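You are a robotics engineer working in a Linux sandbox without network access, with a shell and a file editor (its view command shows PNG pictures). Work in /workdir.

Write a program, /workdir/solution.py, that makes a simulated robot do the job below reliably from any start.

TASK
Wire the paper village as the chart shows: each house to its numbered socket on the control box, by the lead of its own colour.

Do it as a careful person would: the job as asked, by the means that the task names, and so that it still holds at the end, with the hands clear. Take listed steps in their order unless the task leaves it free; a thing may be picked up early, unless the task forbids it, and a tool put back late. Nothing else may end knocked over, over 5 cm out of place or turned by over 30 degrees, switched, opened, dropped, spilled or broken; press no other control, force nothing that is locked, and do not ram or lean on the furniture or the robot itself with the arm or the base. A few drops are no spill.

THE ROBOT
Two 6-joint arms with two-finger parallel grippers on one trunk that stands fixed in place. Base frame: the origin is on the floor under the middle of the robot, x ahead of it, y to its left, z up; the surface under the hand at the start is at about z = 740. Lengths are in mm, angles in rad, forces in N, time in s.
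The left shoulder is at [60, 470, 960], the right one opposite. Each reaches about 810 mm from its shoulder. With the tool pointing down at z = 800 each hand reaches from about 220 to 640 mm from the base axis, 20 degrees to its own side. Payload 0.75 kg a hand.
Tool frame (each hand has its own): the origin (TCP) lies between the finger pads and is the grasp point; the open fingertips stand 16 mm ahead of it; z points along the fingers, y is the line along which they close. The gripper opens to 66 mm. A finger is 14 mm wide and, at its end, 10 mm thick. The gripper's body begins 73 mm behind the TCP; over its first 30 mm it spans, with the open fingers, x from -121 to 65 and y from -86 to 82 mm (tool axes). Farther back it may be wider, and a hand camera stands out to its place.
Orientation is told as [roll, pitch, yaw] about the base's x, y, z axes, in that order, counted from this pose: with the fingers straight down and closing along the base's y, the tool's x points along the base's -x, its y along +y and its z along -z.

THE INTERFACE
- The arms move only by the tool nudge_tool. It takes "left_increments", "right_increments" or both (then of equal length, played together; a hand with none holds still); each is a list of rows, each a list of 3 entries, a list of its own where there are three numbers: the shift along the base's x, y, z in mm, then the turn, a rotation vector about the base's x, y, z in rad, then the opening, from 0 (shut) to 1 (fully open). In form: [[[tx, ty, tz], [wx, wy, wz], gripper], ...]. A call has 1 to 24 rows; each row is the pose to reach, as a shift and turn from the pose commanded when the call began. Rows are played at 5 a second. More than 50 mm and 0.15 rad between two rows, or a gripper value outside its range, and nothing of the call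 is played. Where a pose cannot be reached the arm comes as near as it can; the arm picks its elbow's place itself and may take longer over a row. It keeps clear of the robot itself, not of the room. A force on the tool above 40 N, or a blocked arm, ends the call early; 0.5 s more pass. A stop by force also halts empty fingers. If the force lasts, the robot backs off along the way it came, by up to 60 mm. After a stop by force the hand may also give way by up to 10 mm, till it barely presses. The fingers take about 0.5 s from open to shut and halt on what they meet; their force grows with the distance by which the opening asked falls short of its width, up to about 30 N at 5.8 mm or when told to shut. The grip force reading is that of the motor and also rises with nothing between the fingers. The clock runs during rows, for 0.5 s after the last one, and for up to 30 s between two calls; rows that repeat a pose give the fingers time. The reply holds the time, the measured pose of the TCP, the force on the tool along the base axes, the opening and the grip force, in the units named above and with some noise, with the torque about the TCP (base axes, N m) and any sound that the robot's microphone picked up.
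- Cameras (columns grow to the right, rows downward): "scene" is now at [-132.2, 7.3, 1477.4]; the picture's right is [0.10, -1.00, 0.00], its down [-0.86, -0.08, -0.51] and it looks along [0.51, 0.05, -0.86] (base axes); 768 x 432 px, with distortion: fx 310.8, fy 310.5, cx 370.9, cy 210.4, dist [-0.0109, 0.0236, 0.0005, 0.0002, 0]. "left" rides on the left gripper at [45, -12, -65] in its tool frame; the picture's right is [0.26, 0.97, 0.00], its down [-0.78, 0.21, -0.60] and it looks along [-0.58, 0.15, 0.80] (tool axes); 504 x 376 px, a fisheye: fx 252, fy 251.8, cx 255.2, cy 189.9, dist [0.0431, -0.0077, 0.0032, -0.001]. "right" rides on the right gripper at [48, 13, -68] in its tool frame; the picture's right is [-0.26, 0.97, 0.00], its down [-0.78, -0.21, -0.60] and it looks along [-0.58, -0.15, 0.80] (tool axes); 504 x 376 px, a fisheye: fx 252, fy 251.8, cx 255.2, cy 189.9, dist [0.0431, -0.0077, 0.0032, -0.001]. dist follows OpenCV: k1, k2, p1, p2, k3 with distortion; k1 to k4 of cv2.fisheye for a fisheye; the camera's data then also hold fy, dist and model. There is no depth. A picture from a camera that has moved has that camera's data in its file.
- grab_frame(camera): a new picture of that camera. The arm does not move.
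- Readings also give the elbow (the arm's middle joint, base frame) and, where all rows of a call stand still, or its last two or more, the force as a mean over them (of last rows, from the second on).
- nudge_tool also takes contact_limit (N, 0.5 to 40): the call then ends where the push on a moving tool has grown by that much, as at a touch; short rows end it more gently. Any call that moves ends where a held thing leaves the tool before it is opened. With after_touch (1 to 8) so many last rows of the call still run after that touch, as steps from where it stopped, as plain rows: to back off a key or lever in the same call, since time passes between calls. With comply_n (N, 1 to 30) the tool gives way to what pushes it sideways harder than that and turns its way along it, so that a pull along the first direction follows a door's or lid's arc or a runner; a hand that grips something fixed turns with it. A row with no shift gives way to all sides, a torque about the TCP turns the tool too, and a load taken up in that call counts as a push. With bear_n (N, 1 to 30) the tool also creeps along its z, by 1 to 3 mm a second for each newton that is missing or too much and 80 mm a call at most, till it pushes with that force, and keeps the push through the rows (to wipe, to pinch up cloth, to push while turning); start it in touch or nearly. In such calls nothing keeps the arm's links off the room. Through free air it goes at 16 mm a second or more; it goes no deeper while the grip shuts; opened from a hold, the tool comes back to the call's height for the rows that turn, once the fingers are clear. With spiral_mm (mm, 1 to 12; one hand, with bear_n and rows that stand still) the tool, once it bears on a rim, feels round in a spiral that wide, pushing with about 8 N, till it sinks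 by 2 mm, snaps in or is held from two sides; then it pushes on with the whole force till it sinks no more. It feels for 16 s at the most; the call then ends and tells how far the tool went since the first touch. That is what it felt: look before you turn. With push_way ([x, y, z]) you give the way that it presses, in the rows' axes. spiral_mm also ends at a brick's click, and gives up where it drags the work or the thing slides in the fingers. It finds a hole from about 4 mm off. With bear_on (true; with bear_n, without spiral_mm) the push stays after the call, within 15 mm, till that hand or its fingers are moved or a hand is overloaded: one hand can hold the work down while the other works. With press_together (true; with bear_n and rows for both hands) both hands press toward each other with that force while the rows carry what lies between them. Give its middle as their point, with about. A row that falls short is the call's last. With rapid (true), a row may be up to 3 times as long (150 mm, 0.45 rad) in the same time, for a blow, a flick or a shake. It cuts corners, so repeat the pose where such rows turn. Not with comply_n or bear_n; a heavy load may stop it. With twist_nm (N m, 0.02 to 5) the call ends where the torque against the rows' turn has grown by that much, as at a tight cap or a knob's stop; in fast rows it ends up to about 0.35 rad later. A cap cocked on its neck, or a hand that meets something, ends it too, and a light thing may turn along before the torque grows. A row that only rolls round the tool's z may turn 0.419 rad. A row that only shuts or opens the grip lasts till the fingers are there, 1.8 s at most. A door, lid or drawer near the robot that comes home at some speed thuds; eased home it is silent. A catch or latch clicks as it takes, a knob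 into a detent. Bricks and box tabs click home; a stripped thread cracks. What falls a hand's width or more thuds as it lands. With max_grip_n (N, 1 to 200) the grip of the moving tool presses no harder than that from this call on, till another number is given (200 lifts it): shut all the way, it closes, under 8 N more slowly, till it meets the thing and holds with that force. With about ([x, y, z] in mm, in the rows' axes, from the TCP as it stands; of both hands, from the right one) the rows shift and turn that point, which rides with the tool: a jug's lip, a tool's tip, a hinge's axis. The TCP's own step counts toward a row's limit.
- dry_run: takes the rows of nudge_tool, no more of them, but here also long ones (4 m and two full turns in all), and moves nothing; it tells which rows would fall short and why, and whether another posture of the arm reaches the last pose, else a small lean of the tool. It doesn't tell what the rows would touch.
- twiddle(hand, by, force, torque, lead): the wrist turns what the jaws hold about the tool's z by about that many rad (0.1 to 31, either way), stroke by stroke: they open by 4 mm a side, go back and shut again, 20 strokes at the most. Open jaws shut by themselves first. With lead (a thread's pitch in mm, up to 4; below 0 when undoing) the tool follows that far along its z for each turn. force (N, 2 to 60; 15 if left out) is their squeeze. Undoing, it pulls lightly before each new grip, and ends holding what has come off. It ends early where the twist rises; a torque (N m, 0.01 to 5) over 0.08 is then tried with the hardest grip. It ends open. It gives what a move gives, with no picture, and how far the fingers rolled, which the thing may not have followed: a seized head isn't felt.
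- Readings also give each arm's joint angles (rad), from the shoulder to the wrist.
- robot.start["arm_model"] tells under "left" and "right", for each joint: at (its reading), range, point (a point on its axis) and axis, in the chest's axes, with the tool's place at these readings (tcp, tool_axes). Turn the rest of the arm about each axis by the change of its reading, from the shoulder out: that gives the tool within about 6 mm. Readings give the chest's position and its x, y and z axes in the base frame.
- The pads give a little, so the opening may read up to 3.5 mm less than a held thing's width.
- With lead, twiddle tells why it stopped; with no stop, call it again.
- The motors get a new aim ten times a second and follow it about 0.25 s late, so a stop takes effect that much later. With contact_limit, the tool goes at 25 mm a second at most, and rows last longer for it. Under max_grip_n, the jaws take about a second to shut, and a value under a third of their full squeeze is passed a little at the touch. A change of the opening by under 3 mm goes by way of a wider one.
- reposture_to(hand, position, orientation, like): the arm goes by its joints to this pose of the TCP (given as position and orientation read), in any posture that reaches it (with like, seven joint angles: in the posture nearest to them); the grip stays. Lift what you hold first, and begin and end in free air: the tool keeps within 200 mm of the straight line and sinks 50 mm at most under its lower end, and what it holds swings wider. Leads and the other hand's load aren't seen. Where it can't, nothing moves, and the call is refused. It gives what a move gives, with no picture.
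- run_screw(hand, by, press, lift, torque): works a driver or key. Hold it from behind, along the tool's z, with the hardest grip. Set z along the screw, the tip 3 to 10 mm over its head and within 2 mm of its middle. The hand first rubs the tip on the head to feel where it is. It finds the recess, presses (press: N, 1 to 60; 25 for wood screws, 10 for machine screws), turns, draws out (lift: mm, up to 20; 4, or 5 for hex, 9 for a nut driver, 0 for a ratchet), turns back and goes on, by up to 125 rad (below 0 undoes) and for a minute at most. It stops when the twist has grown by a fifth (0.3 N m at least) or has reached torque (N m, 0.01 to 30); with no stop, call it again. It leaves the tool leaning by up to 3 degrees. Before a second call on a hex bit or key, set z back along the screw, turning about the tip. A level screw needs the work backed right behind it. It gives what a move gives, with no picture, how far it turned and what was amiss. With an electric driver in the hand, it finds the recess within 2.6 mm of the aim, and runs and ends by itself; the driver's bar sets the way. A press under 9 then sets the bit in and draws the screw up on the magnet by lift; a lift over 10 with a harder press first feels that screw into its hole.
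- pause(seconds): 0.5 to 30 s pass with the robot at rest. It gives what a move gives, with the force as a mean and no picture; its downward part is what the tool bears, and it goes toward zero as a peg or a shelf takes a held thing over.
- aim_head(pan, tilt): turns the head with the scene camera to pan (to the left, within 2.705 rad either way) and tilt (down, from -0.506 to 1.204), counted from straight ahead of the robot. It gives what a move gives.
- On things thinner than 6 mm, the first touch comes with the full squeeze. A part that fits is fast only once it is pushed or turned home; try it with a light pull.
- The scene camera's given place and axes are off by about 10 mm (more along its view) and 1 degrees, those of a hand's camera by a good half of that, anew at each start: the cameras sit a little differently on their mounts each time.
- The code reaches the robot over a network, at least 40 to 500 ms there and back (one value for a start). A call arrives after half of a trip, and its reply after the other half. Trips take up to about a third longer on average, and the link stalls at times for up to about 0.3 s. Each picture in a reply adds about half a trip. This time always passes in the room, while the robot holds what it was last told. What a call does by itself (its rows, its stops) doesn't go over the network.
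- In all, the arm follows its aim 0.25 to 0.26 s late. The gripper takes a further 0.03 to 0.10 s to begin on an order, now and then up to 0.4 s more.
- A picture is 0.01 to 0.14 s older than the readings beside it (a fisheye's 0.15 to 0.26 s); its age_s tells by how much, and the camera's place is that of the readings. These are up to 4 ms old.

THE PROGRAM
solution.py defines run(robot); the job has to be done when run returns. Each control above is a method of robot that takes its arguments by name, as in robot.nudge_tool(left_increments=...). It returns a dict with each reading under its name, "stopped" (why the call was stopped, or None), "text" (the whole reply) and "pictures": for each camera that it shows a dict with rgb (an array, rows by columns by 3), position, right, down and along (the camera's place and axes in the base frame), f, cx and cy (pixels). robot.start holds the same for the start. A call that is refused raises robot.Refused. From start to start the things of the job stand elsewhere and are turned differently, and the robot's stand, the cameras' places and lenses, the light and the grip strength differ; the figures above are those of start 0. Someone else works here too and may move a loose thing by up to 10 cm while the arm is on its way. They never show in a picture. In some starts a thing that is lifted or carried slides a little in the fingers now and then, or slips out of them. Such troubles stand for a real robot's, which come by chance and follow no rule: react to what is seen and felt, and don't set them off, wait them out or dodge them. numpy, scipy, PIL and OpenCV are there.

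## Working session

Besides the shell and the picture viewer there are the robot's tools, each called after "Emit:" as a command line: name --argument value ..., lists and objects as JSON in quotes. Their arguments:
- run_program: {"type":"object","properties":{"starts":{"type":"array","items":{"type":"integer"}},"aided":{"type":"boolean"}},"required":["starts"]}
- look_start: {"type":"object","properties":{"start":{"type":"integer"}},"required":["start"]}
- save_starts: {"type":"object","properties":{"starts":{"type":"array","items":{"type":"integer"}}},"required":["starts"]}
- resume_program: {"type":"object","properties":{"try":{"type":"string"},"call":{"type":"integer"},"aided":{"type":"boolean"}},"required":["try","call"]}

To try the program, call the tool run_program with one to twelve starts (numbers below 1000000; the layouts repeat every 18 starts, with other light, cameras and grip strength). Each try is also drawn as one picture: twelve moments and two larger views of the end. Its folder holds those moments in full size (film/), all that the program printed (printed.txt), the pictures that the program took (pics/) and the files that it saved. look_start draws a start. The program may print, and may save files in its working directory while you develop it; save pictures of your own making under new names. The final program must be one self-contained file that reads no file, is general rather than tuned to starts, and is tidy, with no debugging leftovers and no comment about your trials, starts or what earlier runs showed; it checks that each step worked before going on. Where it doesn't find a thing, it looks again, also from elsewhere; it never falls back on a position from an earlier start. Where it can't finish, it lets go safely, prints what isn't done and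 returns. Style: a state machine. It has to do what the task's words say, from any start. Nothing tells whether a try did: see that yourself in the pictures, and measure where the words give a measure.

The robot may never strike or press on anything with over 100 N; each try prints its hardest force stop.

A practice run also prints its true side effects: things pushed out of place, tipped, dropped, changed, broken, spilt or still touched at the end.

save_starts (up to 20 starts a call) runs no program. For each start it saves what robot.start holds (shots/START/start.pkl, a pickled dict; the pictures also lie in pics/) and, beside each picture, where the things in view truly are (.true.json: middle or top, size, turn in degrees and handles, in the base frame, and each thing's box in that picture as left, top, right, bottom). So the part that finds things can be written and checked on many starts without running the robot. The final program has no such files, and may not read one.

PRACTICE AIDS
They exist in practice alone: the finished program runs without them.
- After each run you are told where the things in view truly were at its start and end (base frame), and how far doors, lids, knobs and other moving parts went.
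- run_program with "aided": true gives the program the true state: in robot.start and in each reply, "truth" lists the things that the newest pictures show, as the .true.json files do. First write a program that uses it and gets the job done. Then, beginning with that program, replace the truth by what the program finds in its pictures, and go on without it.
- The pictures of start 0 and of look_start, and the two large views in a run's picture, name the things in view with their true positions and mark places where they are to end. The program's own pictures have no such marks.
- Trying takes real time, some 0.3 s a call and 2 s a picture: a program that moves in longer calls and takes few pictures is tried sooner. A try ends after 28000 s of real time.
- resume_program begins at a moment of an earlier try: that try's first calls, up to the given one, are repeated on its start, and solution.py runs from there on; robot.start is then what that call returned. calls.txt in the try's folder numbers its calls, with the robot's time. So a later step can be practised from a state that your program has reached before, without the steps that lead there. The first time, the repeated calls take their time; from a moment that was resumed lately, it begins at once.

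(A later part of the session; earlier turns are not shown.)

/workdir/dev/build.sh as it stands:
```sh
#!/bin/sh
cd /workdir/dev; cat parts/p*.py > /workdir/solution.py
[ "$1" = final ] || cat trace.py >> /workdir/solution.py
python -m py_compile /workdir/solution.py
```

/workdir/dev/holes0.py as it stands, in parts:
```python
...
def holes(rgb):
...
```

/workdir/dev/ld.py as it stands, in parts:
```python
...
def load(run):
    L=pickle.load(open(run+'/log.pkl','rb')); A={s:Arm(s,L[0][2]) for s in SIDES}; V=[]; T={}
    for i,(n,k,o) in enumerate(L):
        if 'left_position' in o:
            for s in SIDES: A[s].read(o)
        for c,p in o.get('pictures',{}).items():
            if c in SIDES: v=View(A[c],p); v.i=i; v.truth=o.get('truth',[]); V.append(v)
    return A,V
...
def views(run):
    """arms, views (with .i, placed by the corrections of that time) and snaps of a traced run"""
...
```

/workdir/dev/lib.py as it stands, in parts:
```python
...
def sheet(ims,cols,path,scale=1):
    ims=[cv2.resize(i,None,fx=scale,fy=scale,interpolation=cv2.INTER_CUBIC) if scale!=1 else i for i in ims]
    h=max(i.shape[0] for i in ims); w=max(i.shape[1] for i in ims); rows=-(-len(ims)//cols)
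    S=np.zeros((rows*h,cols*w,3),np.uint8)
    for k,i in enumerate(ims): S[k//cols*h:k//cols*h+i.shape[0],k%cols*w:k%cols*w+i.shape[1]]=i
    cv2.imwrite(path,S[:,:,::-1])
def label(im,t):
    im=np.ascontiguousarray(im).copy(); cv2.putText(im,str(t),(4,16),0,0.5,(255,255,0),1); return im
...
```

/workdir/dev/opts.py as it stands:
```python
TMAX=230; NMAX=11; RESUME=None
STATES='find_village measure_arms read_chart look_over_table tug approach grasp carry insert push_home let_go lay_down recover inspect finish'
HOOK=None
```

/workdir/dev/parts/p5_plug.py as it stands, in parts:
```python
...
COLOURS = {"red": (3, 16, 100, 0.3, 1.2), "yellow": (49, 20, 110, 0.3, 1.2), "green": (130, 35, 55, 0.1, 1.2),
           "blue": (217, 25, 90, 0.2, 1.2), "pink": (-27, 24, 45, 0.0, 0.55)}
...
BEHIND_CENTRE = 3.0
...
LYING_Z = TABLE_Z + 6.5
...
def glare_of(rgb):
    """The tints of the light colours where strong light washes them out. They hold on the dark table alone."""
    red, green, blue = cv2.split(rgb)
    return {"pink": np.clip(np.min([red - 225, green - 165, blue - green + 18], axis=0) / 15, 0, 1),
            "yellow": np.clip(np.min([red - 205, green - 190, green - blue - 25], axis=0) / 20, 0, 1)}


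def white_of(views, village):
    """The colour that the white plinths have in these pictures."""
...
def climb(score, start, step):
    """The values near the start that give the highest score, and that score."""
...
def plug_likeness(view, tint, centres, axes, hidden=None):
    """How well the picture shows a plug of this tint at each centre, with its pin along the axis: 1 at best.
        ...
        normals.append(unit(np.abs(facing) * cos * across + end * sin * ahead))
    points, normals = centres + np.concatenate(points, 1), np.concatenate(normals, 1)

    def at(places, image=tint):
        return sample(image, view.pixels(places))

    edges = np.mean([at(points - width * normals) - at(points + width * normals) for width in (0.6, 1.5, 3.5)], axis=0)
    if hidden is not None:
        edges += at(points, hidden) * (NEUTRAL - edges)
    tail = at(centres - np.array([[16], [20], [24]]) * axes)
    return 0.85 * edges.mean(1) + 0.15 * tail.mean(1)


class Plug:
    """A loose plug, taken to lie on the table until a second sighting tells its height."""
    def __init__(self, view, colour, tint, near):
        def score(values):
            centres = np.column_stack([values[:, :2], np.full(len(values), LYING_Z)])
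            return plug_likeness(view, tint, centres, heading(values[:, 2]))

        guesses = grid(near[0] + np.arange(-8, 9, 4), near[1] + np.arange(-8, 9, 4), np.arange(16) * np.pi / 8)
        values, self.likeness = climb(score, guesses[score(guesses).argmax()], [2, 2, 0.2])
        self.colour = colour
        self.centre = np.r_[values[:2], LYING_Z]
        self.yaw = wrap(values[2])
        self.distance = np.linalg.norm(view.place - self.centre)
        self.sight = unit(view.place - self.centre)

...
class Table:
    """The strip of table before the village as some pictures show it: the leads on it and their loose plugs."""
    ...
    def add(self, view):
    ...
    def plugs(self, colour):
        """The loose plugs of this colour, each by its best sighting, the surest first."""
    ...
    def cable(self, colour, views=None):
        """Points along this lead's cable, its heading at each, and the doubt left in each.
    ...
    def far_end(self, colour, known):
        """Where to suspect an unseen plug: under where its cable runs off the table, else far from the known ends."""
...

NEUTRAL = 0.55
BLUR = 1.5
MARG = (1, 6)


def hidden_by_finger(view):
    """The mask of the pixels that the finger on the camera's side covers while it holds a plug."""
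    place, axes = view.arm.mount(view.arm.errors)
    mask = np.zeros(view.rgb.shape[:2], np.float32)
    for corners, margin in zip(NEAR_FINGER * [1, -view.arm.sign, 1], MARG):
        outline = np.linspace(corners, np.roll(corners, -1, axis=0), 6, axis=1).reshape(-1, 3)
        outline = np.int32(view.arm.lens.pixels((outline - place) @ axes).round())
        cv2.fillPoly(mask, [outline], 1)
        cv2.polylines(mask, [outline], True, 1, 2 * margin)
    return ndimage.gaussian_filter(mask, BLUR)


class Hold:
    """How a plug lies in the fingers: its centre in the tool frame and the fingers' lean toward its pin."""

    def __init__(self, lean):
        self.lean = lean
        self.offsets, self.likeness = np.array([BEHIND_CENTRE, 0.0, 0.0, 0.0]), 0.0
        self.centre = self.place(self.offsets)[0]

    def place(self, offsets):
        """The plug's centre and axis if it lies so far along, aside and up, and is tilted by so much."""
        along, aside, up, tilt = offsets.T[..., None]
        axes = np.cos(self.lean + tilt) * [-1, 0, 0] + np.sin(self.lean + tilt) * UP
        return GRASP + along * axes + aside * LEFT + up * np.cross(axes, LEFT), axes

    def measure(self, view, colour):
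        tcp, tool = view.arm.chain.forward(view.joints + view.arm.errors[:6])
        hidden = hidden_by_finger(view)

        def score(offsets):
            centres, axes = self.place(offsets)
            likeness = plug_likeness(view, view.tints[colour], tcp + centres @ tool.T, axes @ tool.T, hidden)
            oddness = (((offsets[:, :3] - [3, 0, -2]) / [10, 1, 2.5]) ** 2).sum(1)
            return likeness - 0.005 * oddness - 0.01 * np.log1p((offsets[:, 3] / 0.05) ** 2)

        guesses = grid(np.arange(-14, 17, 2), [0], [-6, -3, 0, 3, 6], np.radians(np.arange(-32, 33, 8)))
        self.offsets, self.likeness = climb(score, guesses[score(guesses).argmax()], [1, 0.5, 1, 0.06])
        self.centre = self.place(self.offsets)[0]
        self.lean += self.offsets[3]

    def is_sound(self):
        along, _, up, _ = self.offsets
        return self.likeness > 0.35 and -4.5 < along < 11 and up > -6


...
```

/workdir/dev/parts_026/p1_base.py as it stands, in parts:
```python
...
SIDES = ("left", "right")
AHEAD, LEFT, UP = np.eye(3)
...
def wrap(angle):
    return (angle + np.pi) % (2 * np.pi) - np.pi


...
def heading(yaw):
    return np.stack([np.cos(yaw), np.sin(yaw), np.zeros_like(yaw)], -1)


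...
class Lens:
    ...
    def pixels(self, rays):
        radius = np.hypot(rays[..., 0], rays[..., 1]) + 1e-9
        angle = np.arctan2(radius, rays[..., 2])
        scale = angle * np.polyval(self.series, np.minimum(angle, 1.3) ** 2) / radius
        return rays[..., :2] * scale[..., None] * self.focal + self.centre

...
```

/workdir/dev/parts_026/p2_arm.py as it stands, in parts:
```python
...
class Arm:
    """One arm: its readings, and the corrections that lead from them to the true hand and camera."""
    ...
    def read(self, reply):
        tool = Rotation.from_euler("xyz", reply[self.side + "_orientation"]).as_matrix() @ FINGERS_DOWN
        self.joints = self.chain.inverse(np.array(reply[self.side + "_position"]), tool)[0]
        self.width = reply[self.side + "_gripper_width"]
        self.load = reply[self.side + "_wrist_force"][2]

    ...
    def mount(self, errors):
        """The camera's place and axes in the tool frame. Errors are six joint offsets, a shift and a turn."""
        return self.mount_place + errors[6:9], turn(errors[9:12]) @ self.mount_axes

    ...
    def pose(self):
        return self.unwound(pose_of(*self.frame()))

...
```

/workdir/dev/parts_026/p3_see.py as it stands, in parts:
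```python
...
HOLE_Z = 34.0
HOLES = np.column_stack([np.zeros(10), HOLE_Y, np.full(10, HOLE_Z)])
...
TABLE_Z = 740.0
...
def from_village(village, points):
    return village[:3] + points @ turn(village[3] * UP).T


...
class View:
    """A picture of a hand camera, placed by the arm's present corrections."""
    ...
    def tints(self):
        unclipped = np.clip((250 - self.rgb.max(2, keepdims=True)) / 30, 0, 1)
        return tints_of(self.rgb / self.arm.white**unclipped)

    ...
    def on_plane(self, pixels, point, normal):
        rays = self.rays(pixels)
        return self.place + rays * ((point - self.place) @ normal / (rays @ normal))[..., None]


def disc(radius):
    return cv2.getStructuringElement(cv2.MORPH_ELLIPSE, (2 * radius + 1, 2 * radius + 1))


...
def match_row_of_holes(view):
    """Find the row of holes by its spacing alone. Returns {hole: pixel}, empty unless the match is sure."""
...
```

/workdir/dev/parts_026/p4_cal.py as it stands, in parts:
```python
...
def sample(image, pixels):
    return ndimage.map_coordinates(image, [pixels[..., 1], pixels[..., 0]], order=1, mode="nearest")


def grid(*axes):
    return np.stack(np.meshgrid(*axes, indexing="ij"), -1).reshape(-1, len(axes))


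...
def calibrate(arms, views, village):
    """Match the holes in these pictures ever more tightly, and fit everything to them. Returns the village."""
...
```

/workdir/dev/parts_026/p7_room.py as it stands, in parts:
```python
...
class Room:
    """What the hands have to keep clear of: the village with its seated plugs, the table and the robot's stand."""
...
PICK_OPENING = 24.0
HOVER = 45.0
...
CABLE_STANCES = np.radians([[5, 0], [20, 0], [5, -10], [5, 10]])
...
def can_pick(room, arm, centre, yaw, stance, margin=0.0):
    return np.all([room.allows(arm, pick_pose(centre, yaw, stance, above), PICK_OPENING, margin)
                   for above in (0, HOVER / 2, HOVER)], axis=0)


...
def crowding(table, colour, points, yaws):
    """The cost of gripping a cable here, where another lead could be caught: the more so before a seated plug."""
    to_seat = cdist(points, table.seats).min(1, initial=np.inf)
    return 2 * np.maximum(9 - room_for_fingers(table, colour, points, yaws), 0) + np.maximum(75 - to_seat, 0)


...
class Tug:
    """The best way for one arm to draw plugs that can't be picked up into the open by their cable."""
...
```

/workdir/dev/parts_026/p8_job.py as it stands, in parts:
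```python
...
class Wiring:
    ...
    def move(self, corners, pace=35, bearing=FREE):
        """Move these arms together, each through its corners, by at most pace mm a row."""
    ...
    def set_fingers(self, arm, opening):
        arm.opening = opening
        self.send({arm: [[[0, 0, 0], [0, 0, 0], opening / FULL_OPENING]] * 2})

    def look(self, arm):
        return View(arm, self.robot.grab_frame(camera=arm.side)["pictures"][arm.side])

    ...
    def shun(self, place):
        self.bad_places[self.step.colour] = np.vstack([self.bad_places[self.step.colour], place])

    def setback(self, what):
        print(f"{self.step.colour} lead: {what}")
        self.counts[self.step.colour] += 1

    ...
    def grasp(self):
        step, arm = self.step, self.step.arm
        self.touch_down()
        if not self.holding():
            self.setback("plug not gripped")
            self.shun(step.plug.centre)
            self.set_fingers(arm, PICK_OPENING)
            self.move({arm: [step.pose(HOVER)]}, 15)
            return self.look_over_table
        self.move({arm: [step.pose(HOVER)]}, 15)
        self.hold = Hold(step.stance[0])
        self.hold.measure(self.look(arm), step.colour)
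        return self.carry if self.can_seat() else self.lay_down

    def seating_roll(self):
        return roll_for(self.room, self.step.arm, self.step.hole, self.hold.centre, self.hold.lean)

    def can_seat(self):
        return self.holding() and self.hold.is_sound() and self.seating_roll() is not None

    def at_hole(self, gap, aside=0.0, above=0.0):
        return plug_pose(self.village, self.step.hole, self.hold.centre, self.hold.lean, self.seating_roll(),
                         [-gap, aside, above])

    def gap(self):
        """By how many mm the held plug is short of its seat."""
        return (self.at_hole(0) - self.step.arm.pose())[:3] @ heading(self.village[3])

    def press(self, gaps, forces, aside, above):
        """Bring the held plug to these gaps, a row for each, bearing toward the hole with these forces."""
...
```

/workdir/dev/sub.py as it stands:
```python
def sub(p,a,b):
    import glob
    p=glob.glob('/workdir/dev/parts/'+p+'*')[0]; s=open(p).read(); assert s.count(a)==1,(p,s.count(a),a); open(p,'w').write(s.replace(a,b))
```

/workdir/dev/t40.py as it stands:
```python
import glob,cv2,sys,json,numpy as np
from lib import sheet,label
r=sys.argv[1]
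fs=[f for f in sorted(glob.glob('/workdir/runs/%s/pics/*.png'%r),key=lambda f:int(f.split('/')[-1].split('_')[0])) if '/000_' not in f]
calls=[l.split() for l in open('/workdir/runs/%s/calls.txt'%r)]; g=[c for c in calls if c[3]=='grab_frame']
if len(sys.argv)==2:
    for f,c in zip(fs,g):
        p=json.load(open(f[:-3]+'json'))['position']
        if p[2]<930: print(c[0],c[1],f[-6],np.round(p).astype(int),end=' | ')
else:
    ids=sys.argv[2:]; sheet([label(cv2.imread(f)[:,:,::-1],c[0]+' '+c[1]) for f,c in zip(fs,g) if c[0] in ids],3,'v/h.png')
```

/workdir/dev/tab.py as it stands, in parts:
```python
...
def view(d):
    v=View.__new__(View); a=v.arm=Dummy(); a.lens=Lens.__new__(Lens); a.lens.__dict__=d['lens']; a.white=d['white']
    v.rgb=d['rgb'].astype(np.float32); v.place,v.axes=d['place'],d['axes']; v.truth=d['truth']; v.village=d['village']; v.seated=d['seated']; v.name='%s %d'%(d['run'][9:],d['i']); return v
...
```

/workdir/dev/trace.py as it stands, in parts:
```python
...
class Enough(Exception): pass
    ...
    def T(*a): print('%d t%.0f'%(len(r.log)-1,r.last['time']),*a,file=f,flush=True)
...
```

View /workdir/dev/v/h.png

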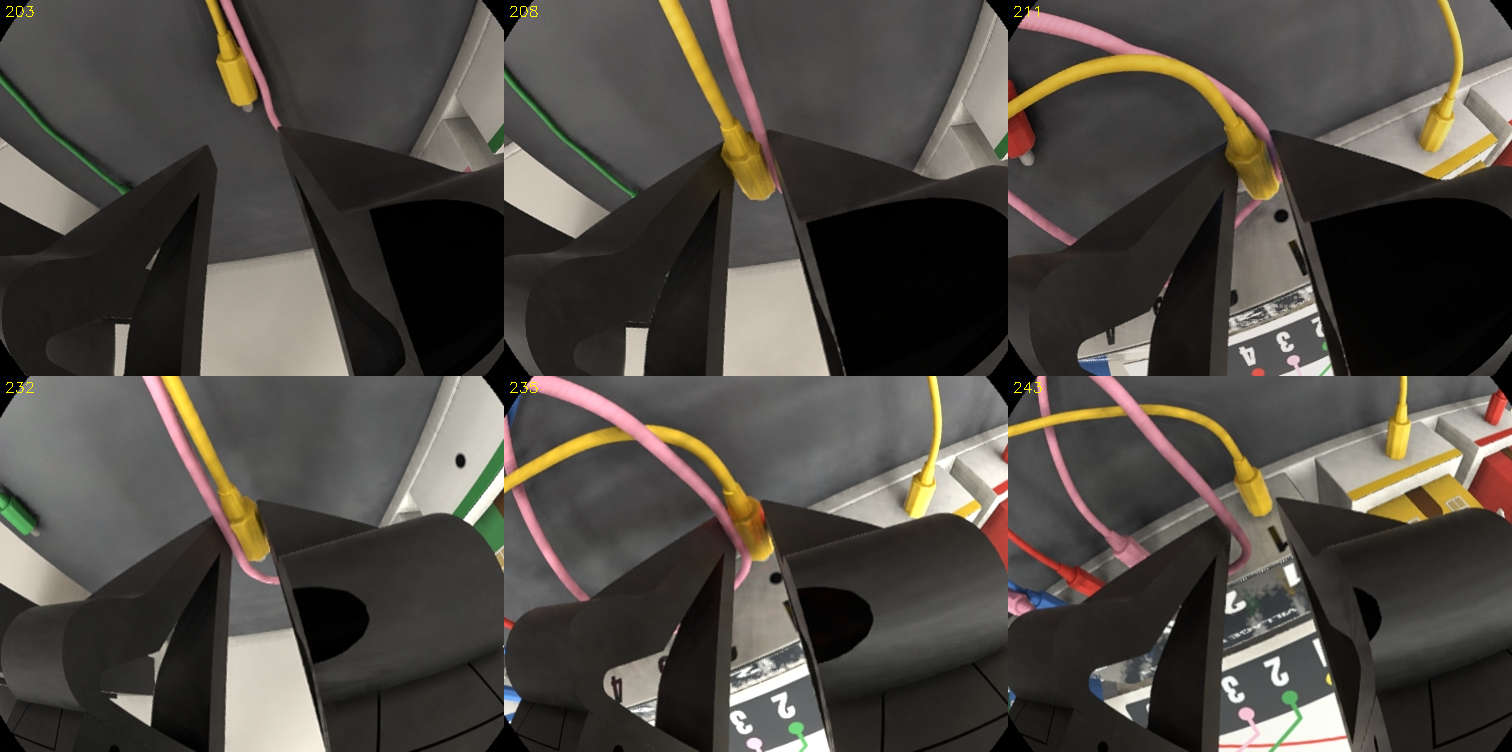

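```bash
cd /workdir/dev; cat > t55.py <<'E'
from ld import *
H=pickle.load(open('holds.pkl','rb'))
out=[]; cur=None
for n,(run,i,col,lean,o,lk) in enumerate(H):
    if run!=cur: A,get,L,S=views(run); cur=run; tr=open('/workdir/runs/%s/trace.txt'%run).read()
    st=[s for s in S if s[0]<i][-1][1]
    if st!='grasp': continue
    v=get(i); h=Hold(lean); place,axes=v.arm.mount(v.arm.errors)
    offs=grid(np.arange(-20,13,2.),np.arange(-9,10,1.5),[0],[0])
    px=v.arm.lens.pixels((h.place(offs)[0]-place)@axes)
    r={}
    for c in COLOURS:
        if c!=col:
            m=(v.tints[c]>0.45).astype(np.uint8); m=cv2.morphologyEx(m,cv2.MORPH_OPEN,disc(2))
            r[c]=(sample(m.astype(float),px)>0.5).sum()
    c=max(r,key=r.get)
    out.append((r[c],run,i,col,c,px.mean(0)))
out.sort(key=lambda x:-x[0]); print(len(out),[o[0] for o in out[:60]])
ims=[]
for o in out[:24]:
    A,get,L,S=views(o[1]); v=get(o[2]); x,y=o[5].astype(int); im=(255*(v.rgb/255.)**0.7).astype(np.uint8)
    ims.append(label(cv2.resize(im[y-100:y+50,x-75:x+75],None,fx=1.7,fy=1.7),'%s %d %s %d'%(o[1][-2:],o[2],o[4][0],o[0])))
sheet(ims,6,'v/h.png')
E
python t55.py
```

```text
214 [np.int64(60), np.int64(57), np.int64(52), np.int64(52), np.int64(49), np.int64(41), np.int64(41), np.int64(32), np.int64(20), np.int64(9), np.int64(9), np.int64(9), np.int64(9), np.int64(9), np.int64(9), np.int64(9), np.int64(8), np.int64(7), np.int64(7), np.int64(7), np.int64(7), np.int64(6), np.int64(5), np.int64(5), np.int64(5), np.int64(5), np.int64(5), np.int64(4), np.int64(4), np.int64(4), np.int64(4), np.int64(3), np.int64(3), np.int64(3), np.int64(2), np.int64(2), np.int64(2), np.int64(2), np.int64(2), np.int64(2), np.int64(2), np.int64(1), np.int64(1), np.int64(1), np.int64(1), np.int64(1), np.int64(1), np.int64(1), np.int64(0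), np.int64(0), np.int64(0), np.int64(0), np.int64(0), np.int64(0), np.int64(0), np.int64(0), np.int64(0), np.int64(0), np.int64(0), np.int64(0)]
```

View /workdir/dev/v/h.png

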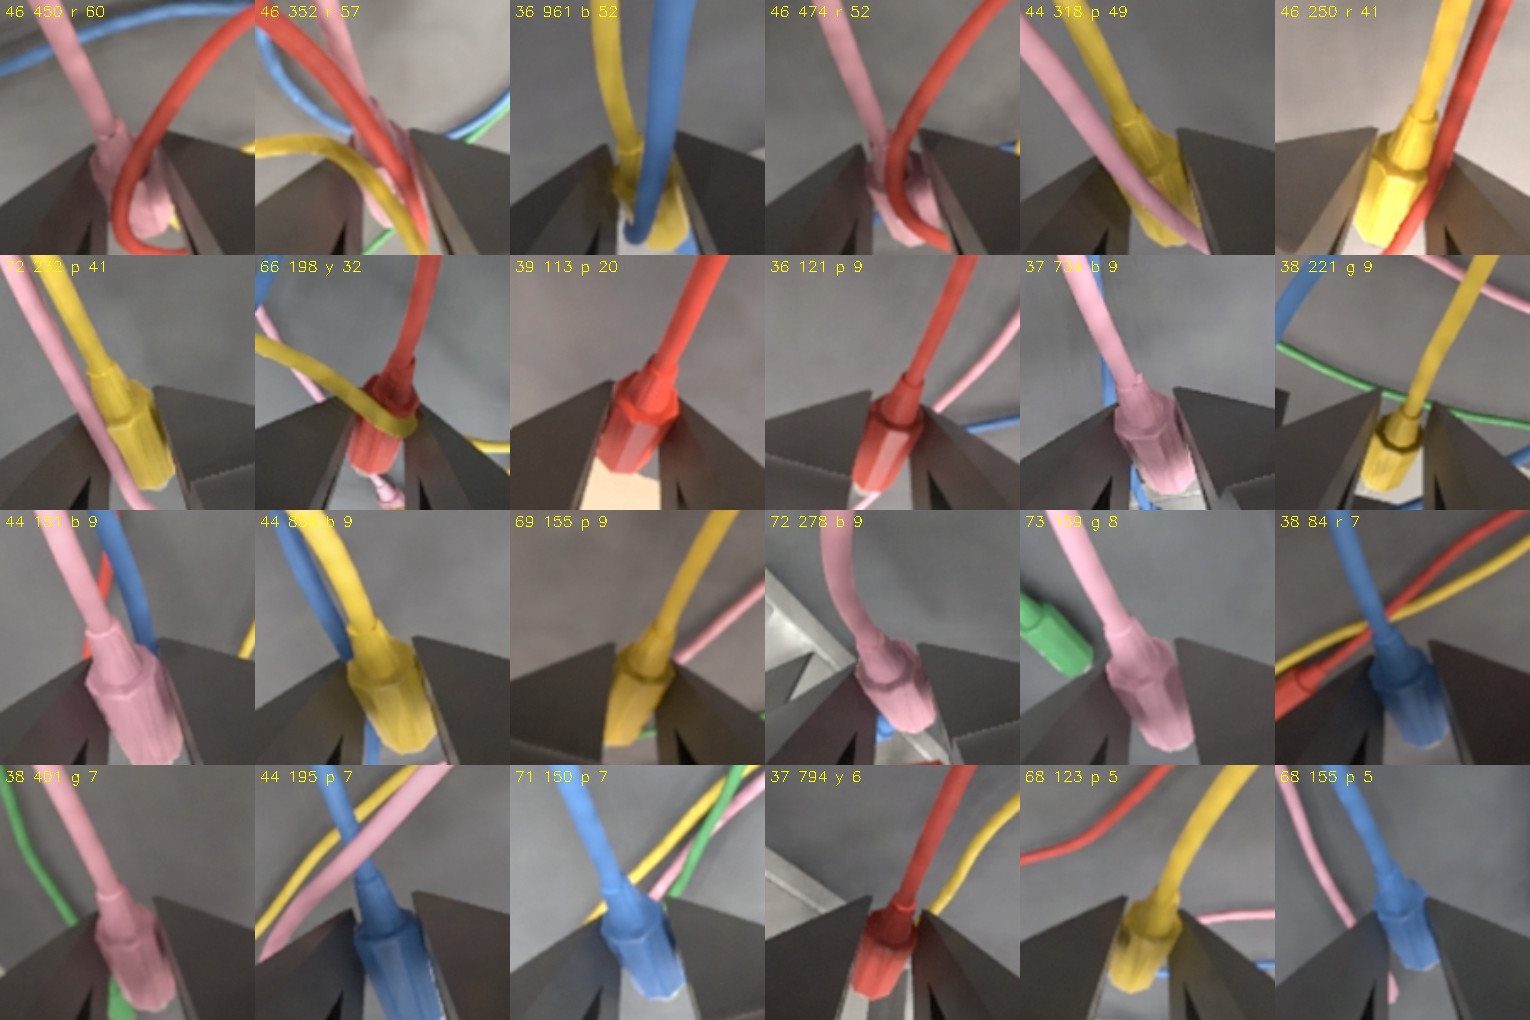

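```bash
cd /workdir/dev; cat > un.py <<'E'
"""views of an untraced run, calibrated anew from its first pictures"""
from ld import *
import json
def untraced(r):
    run='/workdir/runs/'+r
    fs=sorted(glob.glob(run+'/pics/*.png'),key=lambda f:int(f.split('/')[-1].split('_')[0]))
    def pic(f):
        p=json.load(open(f[:-3]+'json')); p['rgb']=cv2.imread(f)[:,:,::-1]; return p
    st=pickle.load(open('/workdir/shots/%s/start.pkl'%r.split('start')[1],'rb'))
    A={s:Arm(s,st) for s in SIDES}
    g=[int(c[0]) for c in (l.split() for l in open(run+'/calls.txt')) if c[3]=='grab_frame']
    F=dict(zip(g,[f for f in fs if '/000_' not in f]))
    def get(i): return View(A[F[i].split('_')[-1][:-4]],pic(F[i]))
    V=[View(A[s],st['pictures'][s]) for s in SIDES]+[get(i) for i in g[:4]]
    for v in V[2:]: v.holes=match_row_of_holes(v)
    best=max(V,key=lambda v:len(v.holes))
    places=best.on_plane(np.array(list(best.holes.values())),(TABLE_Z+HOLE_Z)*UP,UP)
    vil=calibrate(list(A.values()),V,np.r_[(places-HOLES[list(best.holes)]).mean(0),0.0])
    V+=[get(i) for i in g[4:12]]; vil=calibrate(list(A.values()),V,vil)
    for a in A.values(): a.white=white_of([v for v in V if v.arm is a],vil)
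    return A,get,F,vil
E
python t40.py 026_start82 197 202 191; echo
```

```text
(no output)
```

Emit:
save_starts --starts '[82,83,86,88,89]'

```text
shots/82: start.pkl, pics/000_scene.true.json, pics/000_right.true.json, pics/000_left.true.json
shots/83: start.pkl, pics/000_scene.true.json, pics/000_right.true.json, pics/000_left.true.json
shots/86: start.pkl, pics/000_scene.true.json, pics/000_right.true.json, pics/000_left.true.json
shots/88: start.pkl, pics/000_scene.true.json, pics/000_right.true.json, pics/000_left.true.json
shots/89: start.pkl, pics/000_scene.true.json, pics/000_right.true.json, pics/000_left.true.json
```

View /workdir/dev/v/h.png

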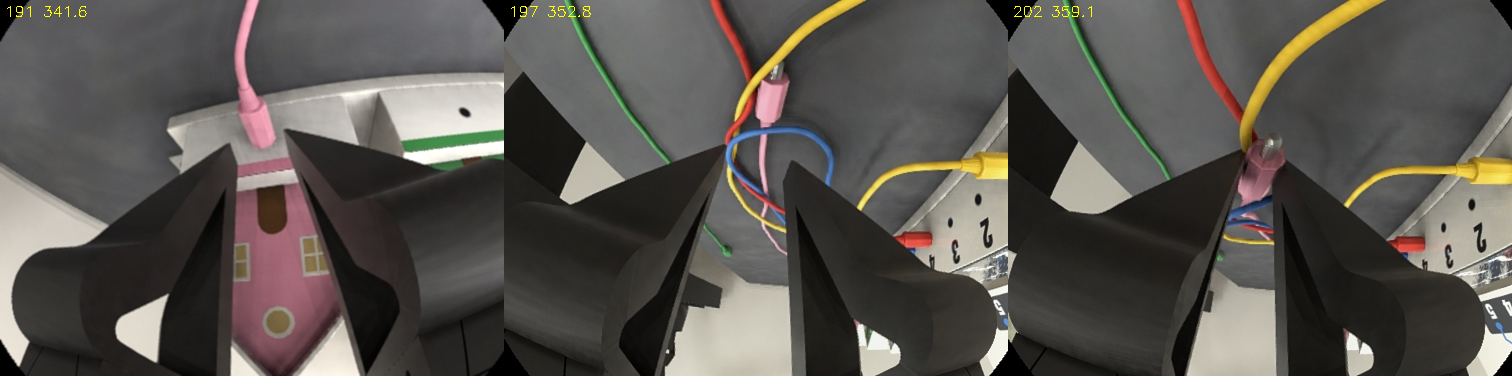

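```bash
cd /workdir/dev; cat > t56.py <<'E'
from un import *
np.set_printoptions(precision=2)
A,get,F,vil=untraced('026_start82'); print(vil)
v=get(197); t=Table(vil,{0},['pink']); t.add(v)
for p in t.plugs('pink'):
    print(p.centre,np.degrees(p.yaw),p.likeness)
    tint=np.maximum(v.tints['pink'],glare_of(v.rgb)['pink'])
    for y in (p.yaw,p.yaw+np.pi):
        sc=lambda x: plug_likeness(v,tint,np.column_stack([x[:,:2],np.full(len(x),LYING_Z)]),heading(x[:,2]))
        x,l=climb(sc,np.r_[p.centre[:2],y],[2,2,.2]); c=np.r_[x[:2],LYING_Z]
        print(x,l,sample(tint,v.pixels(c-np.outer([14,16,18,20,24,28,32],heading(x[2])))))
def stats(v,col,lean=np.radians(25)):
    h=Hold(lean); h.measure(v,col); place,axes=v.arm.mount(v.arm.errors)
    px=lambda offs: v.arm.lens.pixels((Hold(h.lean).place(offs)[0]-place)@axes)
    zone=px(grid(np.arange(-20,13,2.),np.arange(-9,10,1.5),[0],[0]))
    r={c:int((sample(cv2.morphologyEx((v.tints[c]>0.45).astype(np.uint8),cv2.MORPH_OPEN,disc(2)).astype(float),zone)>0.5).sum()) for c in COLOURS if c!=col}
    print(h.offsets,'%.2f'%h.likeness,r,sample(v.tints[col],px(np.r_[h.offsets[:3],0]-np.outer([16,20,24,28],[1,0,0,0]))))
stats(get(202),'pink')
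A,get,F,vil=untraced('026_start88'); stats(get(208),'yellow')
A,get,F,vil=untraced('026_start89')
for i in (52,67,81,116,135,177,274,349,557): stats(get(i),'green' if i<500 else 'blue')
E
python t56.py
```

```text
[516.67  14.07 740.     0.01]
[393.38  89.85 746.5 ] 68.93239448782705 0.62584126
[393.38  89.85   1.2 ] 0.62584126 [0.94 0.95 0.94 0.87 0.   0.   0.  ]
[393.13  88.97   4.39] 0.60764587 [0.33 0.   0.   0.   0.   0.   0.  ]
[ 3.44 -1.06 -0.06  0.29] 0.60 {'red': 0, 'yellow': 0, 'green': 0, 'blue': 0} [0.88 0.84 0.81 0.57]
[ 3.38 -1.31 -0.75  0.  ] 0.77 {'red': 0, 'green': 0, 'blue': 0, 'pink': 22} [0.93 0.95 0.93 0.94]
[ 4.69 -0.41 -0.94  0.  ] 0.62 {'red': 0, 'yellow': 0, 'blue': 0, 'pink': 0} [0.87 0.93 0.9  0.9 ]
[ 3.   -0.31 -0.88 -0.  ] 0.66 {'red': 0, 'yellow': 0, 'blue': 0, 'pink': 0} [0.92 0.97 0.93 0.93]
[ 4.56 -0.5  -0.75  0.  ] 0.62 {'red': 0, 'yellow': 0, 'blue': 0, 'pink': 0} [0.87 0.94 0.89 0.9 ]
[ 3.81 -0.47 -1.56 -0.  ] 0.62 {'red': 0, 'yellow': 0, 'blue': 0, 'pink': 0} [0.85 0.9  0.86 0.9 ]
[ 3.25 -0.59 -0.25  0.  ] 0.65 {'red': 0, 'yellow': 0, 'blue': 0, 'pink': 0} [0.94 0.94 0.94 0.93]
[ 4.25 -0.53 -0.62  0.  ] 0.64 {'red': 0, 'yellow': 0, 'blue': 0, 'pink': 0} [0.88 0.92 0.9  0.91]
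[ 4.81 -0.5  -0.62  0.  ] 0.63 {'red': 0, 'yellow': 0, 'blue': 0, 'pink': 0} [0.87 0.91 0.92 0.92]
[ 3.75 -0.22 -1.06  0.  ] 0.62 {'red': 0, 'yellow': 0, 'blue': 0, 'pink': 0} [0.88 0.94 0.94 0.95]
[21.12  0.19 -0.94 -0.  ] 0.45 {'red': 0, 'yellow': 0, 'green': 98, 'pink': 0} [0. 0. 0. 0.]
```

```bash
cd /workdir/dev; cat > t57.py <<'E'
from un import *
H=pickle.load(open('holds.pkl','rb'))
out=[]; cur=None
def f(v,col,lean):
    h=Hold(lean); place,axes=v.arm.mount(v.arm.errors); res=[]
    for back,r in ((-20,2),(-20,3),(-28,3),(-28,4)):
        px=v.arm.lens.pixels((h.place(grid(np.arange(back,13,2.),np.arange(-9,10,1.5),[0],[0]))[0]-place)@axes)
        res.append(max(int((sample(cv2.morphologyEx(np.float32(v.tints[c]>0.45),cv2.MORPH_OPEN,disc(r)),px)>0.5).sum()) for c in COLOURS if c!=col))
    return res
for n,(run,i,col,lean,o,lk) in enumerate(H):
    if run!=cur: A,get,L,S=views(run); cur=run
    if [s for s in S if s[0]<i][-1][1]!='grasp': continue
    out.append((f(get(i),col,lean),run[-2:],i,col))
A,get,F,vil=untraced('026_start88'); out.append((f(get(208),'yellow',0.44),'88',208,'yellow'))
out.sort(key=lambda o:-o[0][1]-o[0][2])
for o in out[:20]: print(o)
E
python t57.py
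```

```text
([57, 57, 70, 69], '46', 352, 'pink')
([60, 59, 59, 59], '46', 450, 'pink')
([52, 52, 62, 62], '36', 961, 'yellow')
([49, 49, 61, 61], '44', 318, 'yellow')
([52, 52, 55, 55], '46', 474, 'pink')
([41, 41, 51, 51], '72', 232, 'yellow')
([41, 41, 49, 48], '46', 250, 'yellow')
([32, 32, 32, 31], '66', 198, 'red')
([22, 17, 27, 24], '88', 208, 'yellow')
([20, 20, 20, 18], '39', 113, 'red')
([7, 7, 25, 25], '44', 195, 'blue')
([9, 9, 20, 19], '44', 151, 'pink')
([9, 9, 17, 10], '69', 155, 'yellow')
([1, 1, 23, 23], '44', 974, 'pink')
([8, 8, 15, 15], '73', 159, 'pink')
([9, 7, 15, 12], '44', 858, 'yellow')
([9, 9, 12, 0], '36', 121, 'red')
([7, 7, 12, 0], '38', 84, 'blue')
([6, 6, 12, 0], '37', 794, 'red')
([9, 9, 9, 7], '72', 278, 'pink')
```

```bash
cd /workdir/dev; for s in 83 86; do python t40.py 026_start$s | sed 's/ \+/ /g; s/\.[0-9] / /g; s/\[ /[/g' | cut -c200-3000; echo; grep -v "nudge_tool$\|grab_frame$" ../runs/026_start$s/calls.txt | head; done
```

```text
94 -319 848] | 60 125 h [398 -320 852] | 64 133 h [358 80 825] | 71 143 h [371 73 851] | 86 167 f [406 73 859] | 98 189 f [412 52 860] | 120 224 f [403 101 857] | 143 258 h [317 10 890] | 174 320 f [338 49 842] | 181 329 f [340 45 843] | 184 332 f [358 74 824] | 191 342 f [371 72 860] | 206 364 h [352 -122 843] | 226 395 h [391 -68 858] | 249 433 h [450 -5 857] | 271 468 h [337 -130 861] | 286 494 f [321 44 840] | 288 497 f [314 72 844] | 293 504 f [319 59 840] | 313 540 f [365 109 832] | 318 546 f [366 106 835] | 321 551 f [355 162 818] | 328 561 f [368 160 853] | 333 570 f [335 104 840] | 339 577 f [339 98 844] | 342 581 f [357 73 823] | 349 591 f [370 71 859] | 355 605 f [300 299 842] | 360 611 f [305 298 840] | 363 618 f [354 -66 816] | 370 628 f [370 -66 849] | 377 643 h [387 -1 840] | 386 664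 h [366 12 848] | 391 678 h [368 -116 821] | 398 688 h [389 -107 857] | 404 702 h [357 -336 841] | 410 709 h [360 -337 845] | 413 716 h [361 -350 819] | 420 726 h [369 -348 856] | 425 734 f [279 33 838] | 427 737 f [312 -2 839] | 432 743 f [310 -2 841] | 435 748 f [354 1 816] | 442 757 f [370 1 852] | 449 772 h [299 -225 843] | 454 778 h [301 -222 844] | 457 785 h [355 -12 816] | 464 795 h [375 -12 854] | 471 809 f [296 173 844] | 476 815 f [296 171 845] | 479 822 f [352 270 822] | 486 832 f [366 270 862] | 492 844 f [279 132 850] | 497 850 f [278 130 850] | 500 857 f [360 38 832] | 507 867 f [377 37 868] | 514 881 h [280 -237 848] | 520 888 h [280 -233 849] | 523 895 h [361 -245 827] | 530 906 h [376 -246 866] | 549 934 h [374 -355 864] | 

85 118 847] | 44 95 f [304 279 846] | 68 138 h [375 -245 846] | 73 145 h [383 -242 852] | 87 180 f [398 101 835] | 92 187 f [401 98 836] | 95 194 f [354 -59 811] | 102 204 f [362 -59 847] | 109 217 h [343 -257 846] | 114 224 h [352 -254 846] | 117 230 h [353 -140 826] | 124 240 h [367 -137 864] | 140 273 f [368 43 844] | 145 279 f [366 39 837] | 149 287 f [359 8 818] | 156 298 f [369 6 852] | 163 312 h [384 -307 843] | 168 319 h [388 -305 847] | 171 326 h [348 -352 824] | 178 337 h [363 -350 862] | 183 348 f [309 280 844] | 188 355 f [312 275 845] | 191 360 f [357 167 821] | 198 370 f [367 165 861] | 204 380 f [324 -62 836] | 209 387 f [326 -61 840] | 212 392 f [354 78 825] | 219 402 f [368 77 857] | 226 418 h [329 -313 842] | 231 424 h [334 -314 845] | 234 432 h [350 -14 826] | 241 442 h [368 -10 860] | 248 456 f [283 69 842] | 253 462 f [283 64 841] | 256 469 f [352 276 820] | 263 479 f [364 273 858] | 269 491 f [279 198 842] | 274 497 f [272 197 850] | 277 504 f [360 43 827] | 284 515 f [376 41 862] | 290 526 h [261 -162 847] | 296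 534 h [262 -159 847] | 305 558 h [274 -154 844] | 310 564 h [274 -153 844] | 313 570 h [348 -245 825] | 321 583 h [363 -245 864] | 339 609 f [368 166 854] | 
```

```bash
cd /workdir/dev; python - <<'E'
from sub import sub
sub('p5','''NEUTRAL = 0.55
BLUR = 1.5
MARG = (1, 6)


''','')
sub('p5','(NEUTRAL - edges)','(0.55 - edges)')
sub('p5','sign, 1], MARG)','sign, 1], (1, 6))')
sub('p5','gaussian_filter(mask, BLUR)','gaussian_filter(mask, 1.5)')
sub('p5','''        self.yaw = wrap(values[2])
''','''        ends = self.centre + np.multiply.outer([[16, 18, 20], [-16, -18, -20]], heading(values[2]))
        ahead, behind = sample(tint, view.pixels(ends)).mean(1)
        self.yaw = wrap(values[2] + np.pi * (ahead > behind + 0.4))
''')
sub('p5','''        self.lean += self.offsets[3]
''','''        self.lean += self.offsets[3]
        around = view.pixels(tcp + self.place(grid(np.arange(-20, 13, 2), np.arange(-9, 10, 1.5), [0], [0]))[0] @ tool.T)
        self.tangled = any((sample(tint, around) > 0.45).mean() > (0.14 if {name, colour} == {"red", "pink"} else 0.075)
                           for name, tint in view.tints.items() if name != colour)
''')
sub('p5','''    """How a plug lies in the fingers: its centre in the tool frame and the fingers' lean toward its pin."""
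''','''    """How a plug lies in the fingers: its centre in the tool frame and the fingers' lean toward its pin.

    It is tangled if another lead has come up with it.
    """
''')
sub('p5','''        self.offsets, self.likeness = np.array([BEHIND_CENTRE, 0.0, 0.0, 0.0]), 0.0
''','''        self.offsets, self.likeness, self.tangled = np.array([BEHIND_CENTRE, 0.0, 0.0, 0.0]), 0.0, False
''')
sub('p8','''            self.setback("plug not gripped")
            self.shun(step.plug.centre)
            self.set_fingers(arm, PICK_OPENING)
            self.move({arm: [step.pose(HOVER)]}, 15)
            return self.look_over_table
        self.move({arm: [step.pose(HOVER)]}, 15)
        self.hold = Hold(step.stance[0])
        self.hold.measure(self.look(arm), step.colour)
        return self.carry if self.can_seat() else self.lay_down
''','''            self.setback("plug not gripped")
            return self.leave_lying
        self.move({arm: [step.pose(HOVER)]}, 15)
        self.hold = Hold(step.stance[0])
        self.hold.measure(self.look(arm), step.colour)
        if self.hold.tangled and self.counts[step.colour, "tangles"] < 3:
            return self.put_back
        if not self.hold.is_sound():
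            self.setback("plug lies badly in the fingers")
        return self.carry if self.can_seat() else self.lay_down

    def put_back(self):
        """Set a plug down that has brought up another lead; it has to be drawn clear of that first."""
        self.setback("another lead came up with the plug")
        self.counts[self.step.colour, "tangles"] += 1
        self.shun(self.step.plug.centre)
        self.move({self.step.arm: [self.step.pose(3)]}, 10, -UP)
        return self.leave_lying

    def leave_lying(self):
        self.shun(self.step.plug.centre)
        self.set_fingers(self.step.arm, PICK_OPENING)
        self.move({self.step.arm: [self.step.pose(HOVER)]}, 15)
        return self.look_over_table
''')
E
sed -i "s/grasp carry/grasp put_back leave_lying carry/; s/TMAX=230/TMAX=2400/" opts.py
cat > t58.py <<'E'
from un import *
import ld
H=pickle.load(open('holds.pkl','rb')); cur=None; n=0; T=[]
for run,i,col,lean,o,lk in H:
    if run!=cur: A,get,L,S=views(run); cur=run
    if [s for s in S if s[0]<i][-1][1]!='grasp': continue
    h=Hold(lean); h.measure(get(i),col); n+=1
    if h.tangled: T.append((run[-2:],i))
print(n,T)
A,get,F,vil=untraced('026_start88'); h=Hold(0.44); h.measure(get(208),'yellow'); print(h.tangled)
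# flips
A,get,L,S=None,None,None,None
fl=[]; tot=0
oc=ld.climb
def climb2(*a): r=oc(*a); ld.LAST=r[0]; return r
ld.climb=climb2
oi=Plug.__init__
def ini(s,v,c,t,near):
    oi(s,v,c,t,near); s.flipped=abs(wrap(s.yaw-ld.LAST[2]))>1; s.view=v
Plug.__init__=ini
for st in (66,68,70,71,72,75):
    A,get,L,S=views('025_start%d'%st)
    for i,l in enumerate(L):
        if l[0]=='grab_frame' and i>18 and [s for s in S if s[0]<i][-1][1] in('look_over_table','approach'):
            v=get(i); t=Table(v.village,v.seated or {0},list(COLOURS)); t.add(v); tot+=len(t.sightings)
            fl+=[(st,i,p) for p in t.sightings if p.flipped]
print(tot,len(fl))
ims=[]
for st,i,p in fl[:24]:
    v=p.view; x,y=v.pixels(p.centre).astype(int); im=np.pad(v.rgb.astype(np.uint8),((50,50),(50,50),(0,0)))[y+10:y+90,x+10:x+90]; im=cv2.resize(im,None,fx=3,fy=3)
    q=((v.pixels(p.centre+22*heading(p.yaw))-[x-40,y-40])*3).astype(int); cv2.circle(im,tuple(map(int,q)),5,(0,255,255),1)
    ims.append(label(im,'%d %d %s %.2f'%(st,i,p.colour[0],p.likeness)))
if ims: sheet(ims,6,'v/h.png')
E
time python t58.py
```

```text
214 [('36', 961), ('44', 318), ('46', 250), ('46', 352), ('46', 450), ('46', 474), ('66', 198), ('72', 232)]
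True
2329 4
real	7m56.288s
user	7m59.088s
sys	0m6.070s
```

View /workdir/dev/v/h.png

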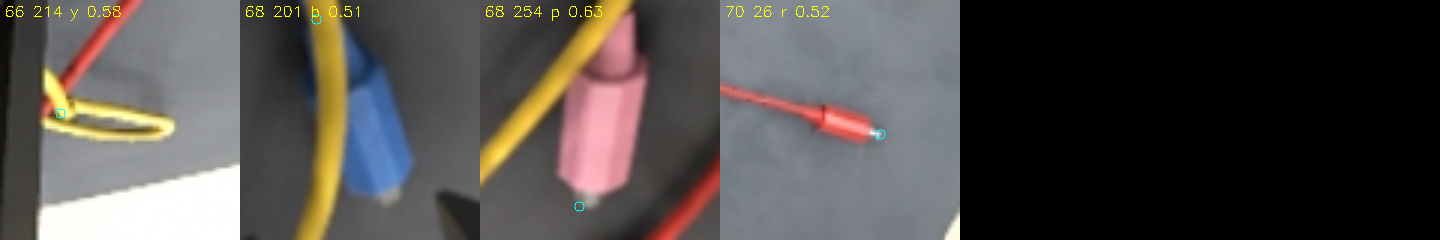

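```bash
cd /workdir/dev; cat > t59.py <<'E'
from un import *
import ld
np.set_printoptions(precision=2)
for st,i,c in ((68,201,'blue'),(68,254,'pink'),(70,26,'red')):
    A,get,L,S=views('025_start%d'%st); v=get(i); t=Table(v.village,v.seated or {0},[c]); t.add(v)
    for p in t.sightings:
        tint=np.maximum(v.tints[c],glare_of(v.rgb).get(c,0)); d=np.arange(14,27,2)
        print(st,i,'%.2f'%p.likeness,'ahead',sample(tint,v.pixels(p.centre+np.outer(d,heading(p.yaw)))),'behind',sample(tint,v.pixels(p.centre-np.outer(d,heading(p.yaw)))))
E
python t59.py
```

```text
68 201 0.51 ahead [0. 0. 0. 0. 0. 0. 0.] behind [0.91 0.91 0.74 0.   0.   0.   0.  ]
68 254 0.72 ahead [1.   1.   0.37 0.01 0.   0.   0.  ] behind [0.96 0.96 0.96 0.93 0.01 0.   0.  ]
68 254 0.63 ahead [1.   1.   0.42 0.01 0.   0.   0.  ] behind [0.96 0.96 0.96 0.94 0.37 0.   0.  ]
70 26 0.74 ahead [0.14 0.   0.   0.   0.   0.   0.  ] behind [0.96 0.95 0.94 0.93 0.9  0.89 0.85]
70 26 0.52 ahead [0.08 0.   0.   0.   0.   0.   0.  ] behind [0.96 0.95 0.95 0.93 0.91 0.88 0.84]
```

```bash
cd /workdir/dev; python - <<'E'
from sub import sub
sub('p5','''        ends = self.centre + np.multiply.outer([[16, 18, 20], [-16, -18, -20]], heading(values[2]))
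        ahead, behind = sample(tint, view.pixels(ends)).mean(1)
''','''        ahead, behind = sample(tint, view.pixels(self.centre + np.outer([20, -20], heading(values[2]))))
''')
sub('p5','(ahead > behind + 0.4)','(ahead > behind + 0.5)')
sub('p5','''        around = view.pixels(tcp + self.place(grid(np.arange(-20, 13, 2), np.arange(-9, 10, 1.5), [0], [0]))[0] @ tool.T)
''','''        around = self.place(grid(np.arange(-20, 13, 2), np.arange(-9, 10, 1.5), [0], [0]))[0]
        around = view.pixels(tcp + around @ tool.T)
''')
E
cat > t60.py <<'E'
from ld import *
A,get,L,S=views('025_start72'); v=get(22); vil=v.village
for seated in (set(),{0}):
  for views_ in ([],[v]):
    for tag in ('blank','real'):
        t=Table(vil,seated,list(COLOURS))
        for w in views_:
            w=get(22)
            if tag=='blank': w.rgb=w.rgb*0+80
            t.add(w)
        if not views_: continue
        for c in ('red','pink'):
            cab=t.cable(c); anchors=from_village(vil,HOLES[sorted(seated)])
            fe=t.far_end(c,anchors)
            tug=Tug(Room(vil,seated),A['left'],t,c,cab,np.array([[400.,0,746]]),anchors,np.zeros((0,3)))
            print(seated,tag,c,len(cab[0]),len(fe),tug.cost,len(t.cable(c,[w])[0]),crowding(t,c,*t.cable(c,[w])[:2]).shape,can_pick(Room(vil,seated),A['left'],*t.cable(c,[w])[:2],CABLE_STANCES[0]).shape)
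E
python t60.py; ./build.sh final; python lint.py
```

```text
attrs never read set()
1595 linesTraceback (most recent call last):
  File "/workdir/dev/t60.py", line 2, in <module>
    A,get,L,S=views('025_start72'); v=get(22); vil=v.village
                                      ~~~^^^^
  File "/workdir/dev/ld.py", line 20, in get
    n,k,o=L[i]; side=side or k['camera']; p=dict(o['pictures'][side]); p['rgb']=cv2.imread(F[i] if i else run+'/pics/000_%s.png'%side)[:,:,::-1]
                             ~^^^^^^^^^^
KeyError: 'camera'
```

```bash
cd /workdir/dev; sed -i 's/get(22)/get(23)/g' t60.py; python t60.py
```

```text
Traceback (most recent call last):
  File "/workdir/dev/t60.py", line 13, in <module>
    cab=t.cable(c); anchors=from_village(vil,HOLES[sorted(seated)])
  File "/workdir/dev/parts/p5_plug.py", line 218, in cable
    best = np.arange(len(points)), (agreement - np.abs(self.HEIGHTS) / 100 - (self.HEIGHTS > 8)).argmax(1)
                                   ~~~~~~~~~~~~~~~~~~~~~~~~~~~~~~~~~~~~~~~~~~~~~~~~~~~~~~~~~~~~~~~~~~~~^^^
numpy.exceptions.AxisError: axis 1 is out of bounds for array of dimension 1
```

```bash
cd /workdir/dev; sed -i 's/(\[\],\[v\])/([v,v],)/' t60.py; python t60.py
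```

```text
set() blank red 0 0 inf 0 (0,) (0,)
set() blank pink 0 0 inf 0 (0,) (0,)
set() real red 39 1 10.43133011489729 39 (39,) (39,)
set() real pink 60 1 3.8135391100943874 60 (60,) (60,)
{0} blank red 0 0 inf 0 (0,) (0,)
{0} blank pink 0 0 inf 0 (0,) (0,)
{0} real red 39 1 10.43133011489729 39 (39,) (39,)
{0} real pink 60 1 3.8135391100943874 60 (60,) (60,)
```

Emit:
save_starts --starts '[1000,1001,1002,1003,1004,1005,1006,1007,1008,1009,1010,1011,1012,1013,1014,1015,1016,1017,1018,1019]'

```text
shots/1000: start.pkl, pics/000_scene.true.json, pics/000_right.true.json, pics/000_left.true.json
shots/1001: start.pkl, pics/000_scene.true.json, pics/000_right.true.json, pics/000_left.true.json
shots/1002: start.pkl, pics/000_scene.true.json, pics/000_right.true.json, pics/000_left.true.json
shots/1003: start.pkl, pics/000_scene.true.json, pics/000_right.true.json, pics/000_left.true.json
shots/1004: start.pkl, pics/000_scene.true.json, pics/000_right.true.json, pics/000_left.true.json
shots/1005: start.pkl, pics/000_scene.true.json, pics/000_right.true.json, pics/000_left.true.json
shots/1006: start.pkl, pics/000_scene.true.json, pics/000_right.true.json, pics/000_left.true.json
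shots/1007: start.pkl, pics/000_scene.true.json, pics/000_right.true.json, pics/000_left.true.json
shots/1008: start.pkl, pics/000_scene.true.json, pics/000_right.true.json, pics/000_left.true.json
shots/1009: start.pkl, pics/000_scene.true.json, pics/000_right.true.json, pics/000_left.true.json
shots/1010: start.pkl, pics/000_scene.true.json, pics/000_right.true.json, pics/000_left.true.json
shots/1011: start.pkl, pics/000_scene.true.json, pics/000_right.true.json, pics/000_left.true.json
shots/1012: start.pkl, pics/000_scene.true.json, pics/000_right.true.json, pics/000_left.true.json
shots/1013: start.pkl, pics/000_scene.true.json, pics/000_right.true.json, pics/000_left.true.json
shots/1014: start.pkl, pics/000_scene.true.json, pics/000_right.true.json, pics/000_left.true.json
shots/1015: start.pkl, pics/000_scene.true.json, pics/000_right.true.json, pics/000_left.true.json
shots/1016: start.pkl, pics/000_scene.true.json, pics/000_right.true.json, pics/000_left.true.json
shots/1017: start.pkl, pics/000_scene.true.json, pics/000_right.true.json, pics/000_left.true.json
shots/1018: start.pkl, pics/000_scene.true.json, pics/000_right.true.json, pics/000_left.true.json
shots/1019: start.pkl, pics/000_scene.true.json, pics/000_right.true.json, pics/000_left.true.json
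```

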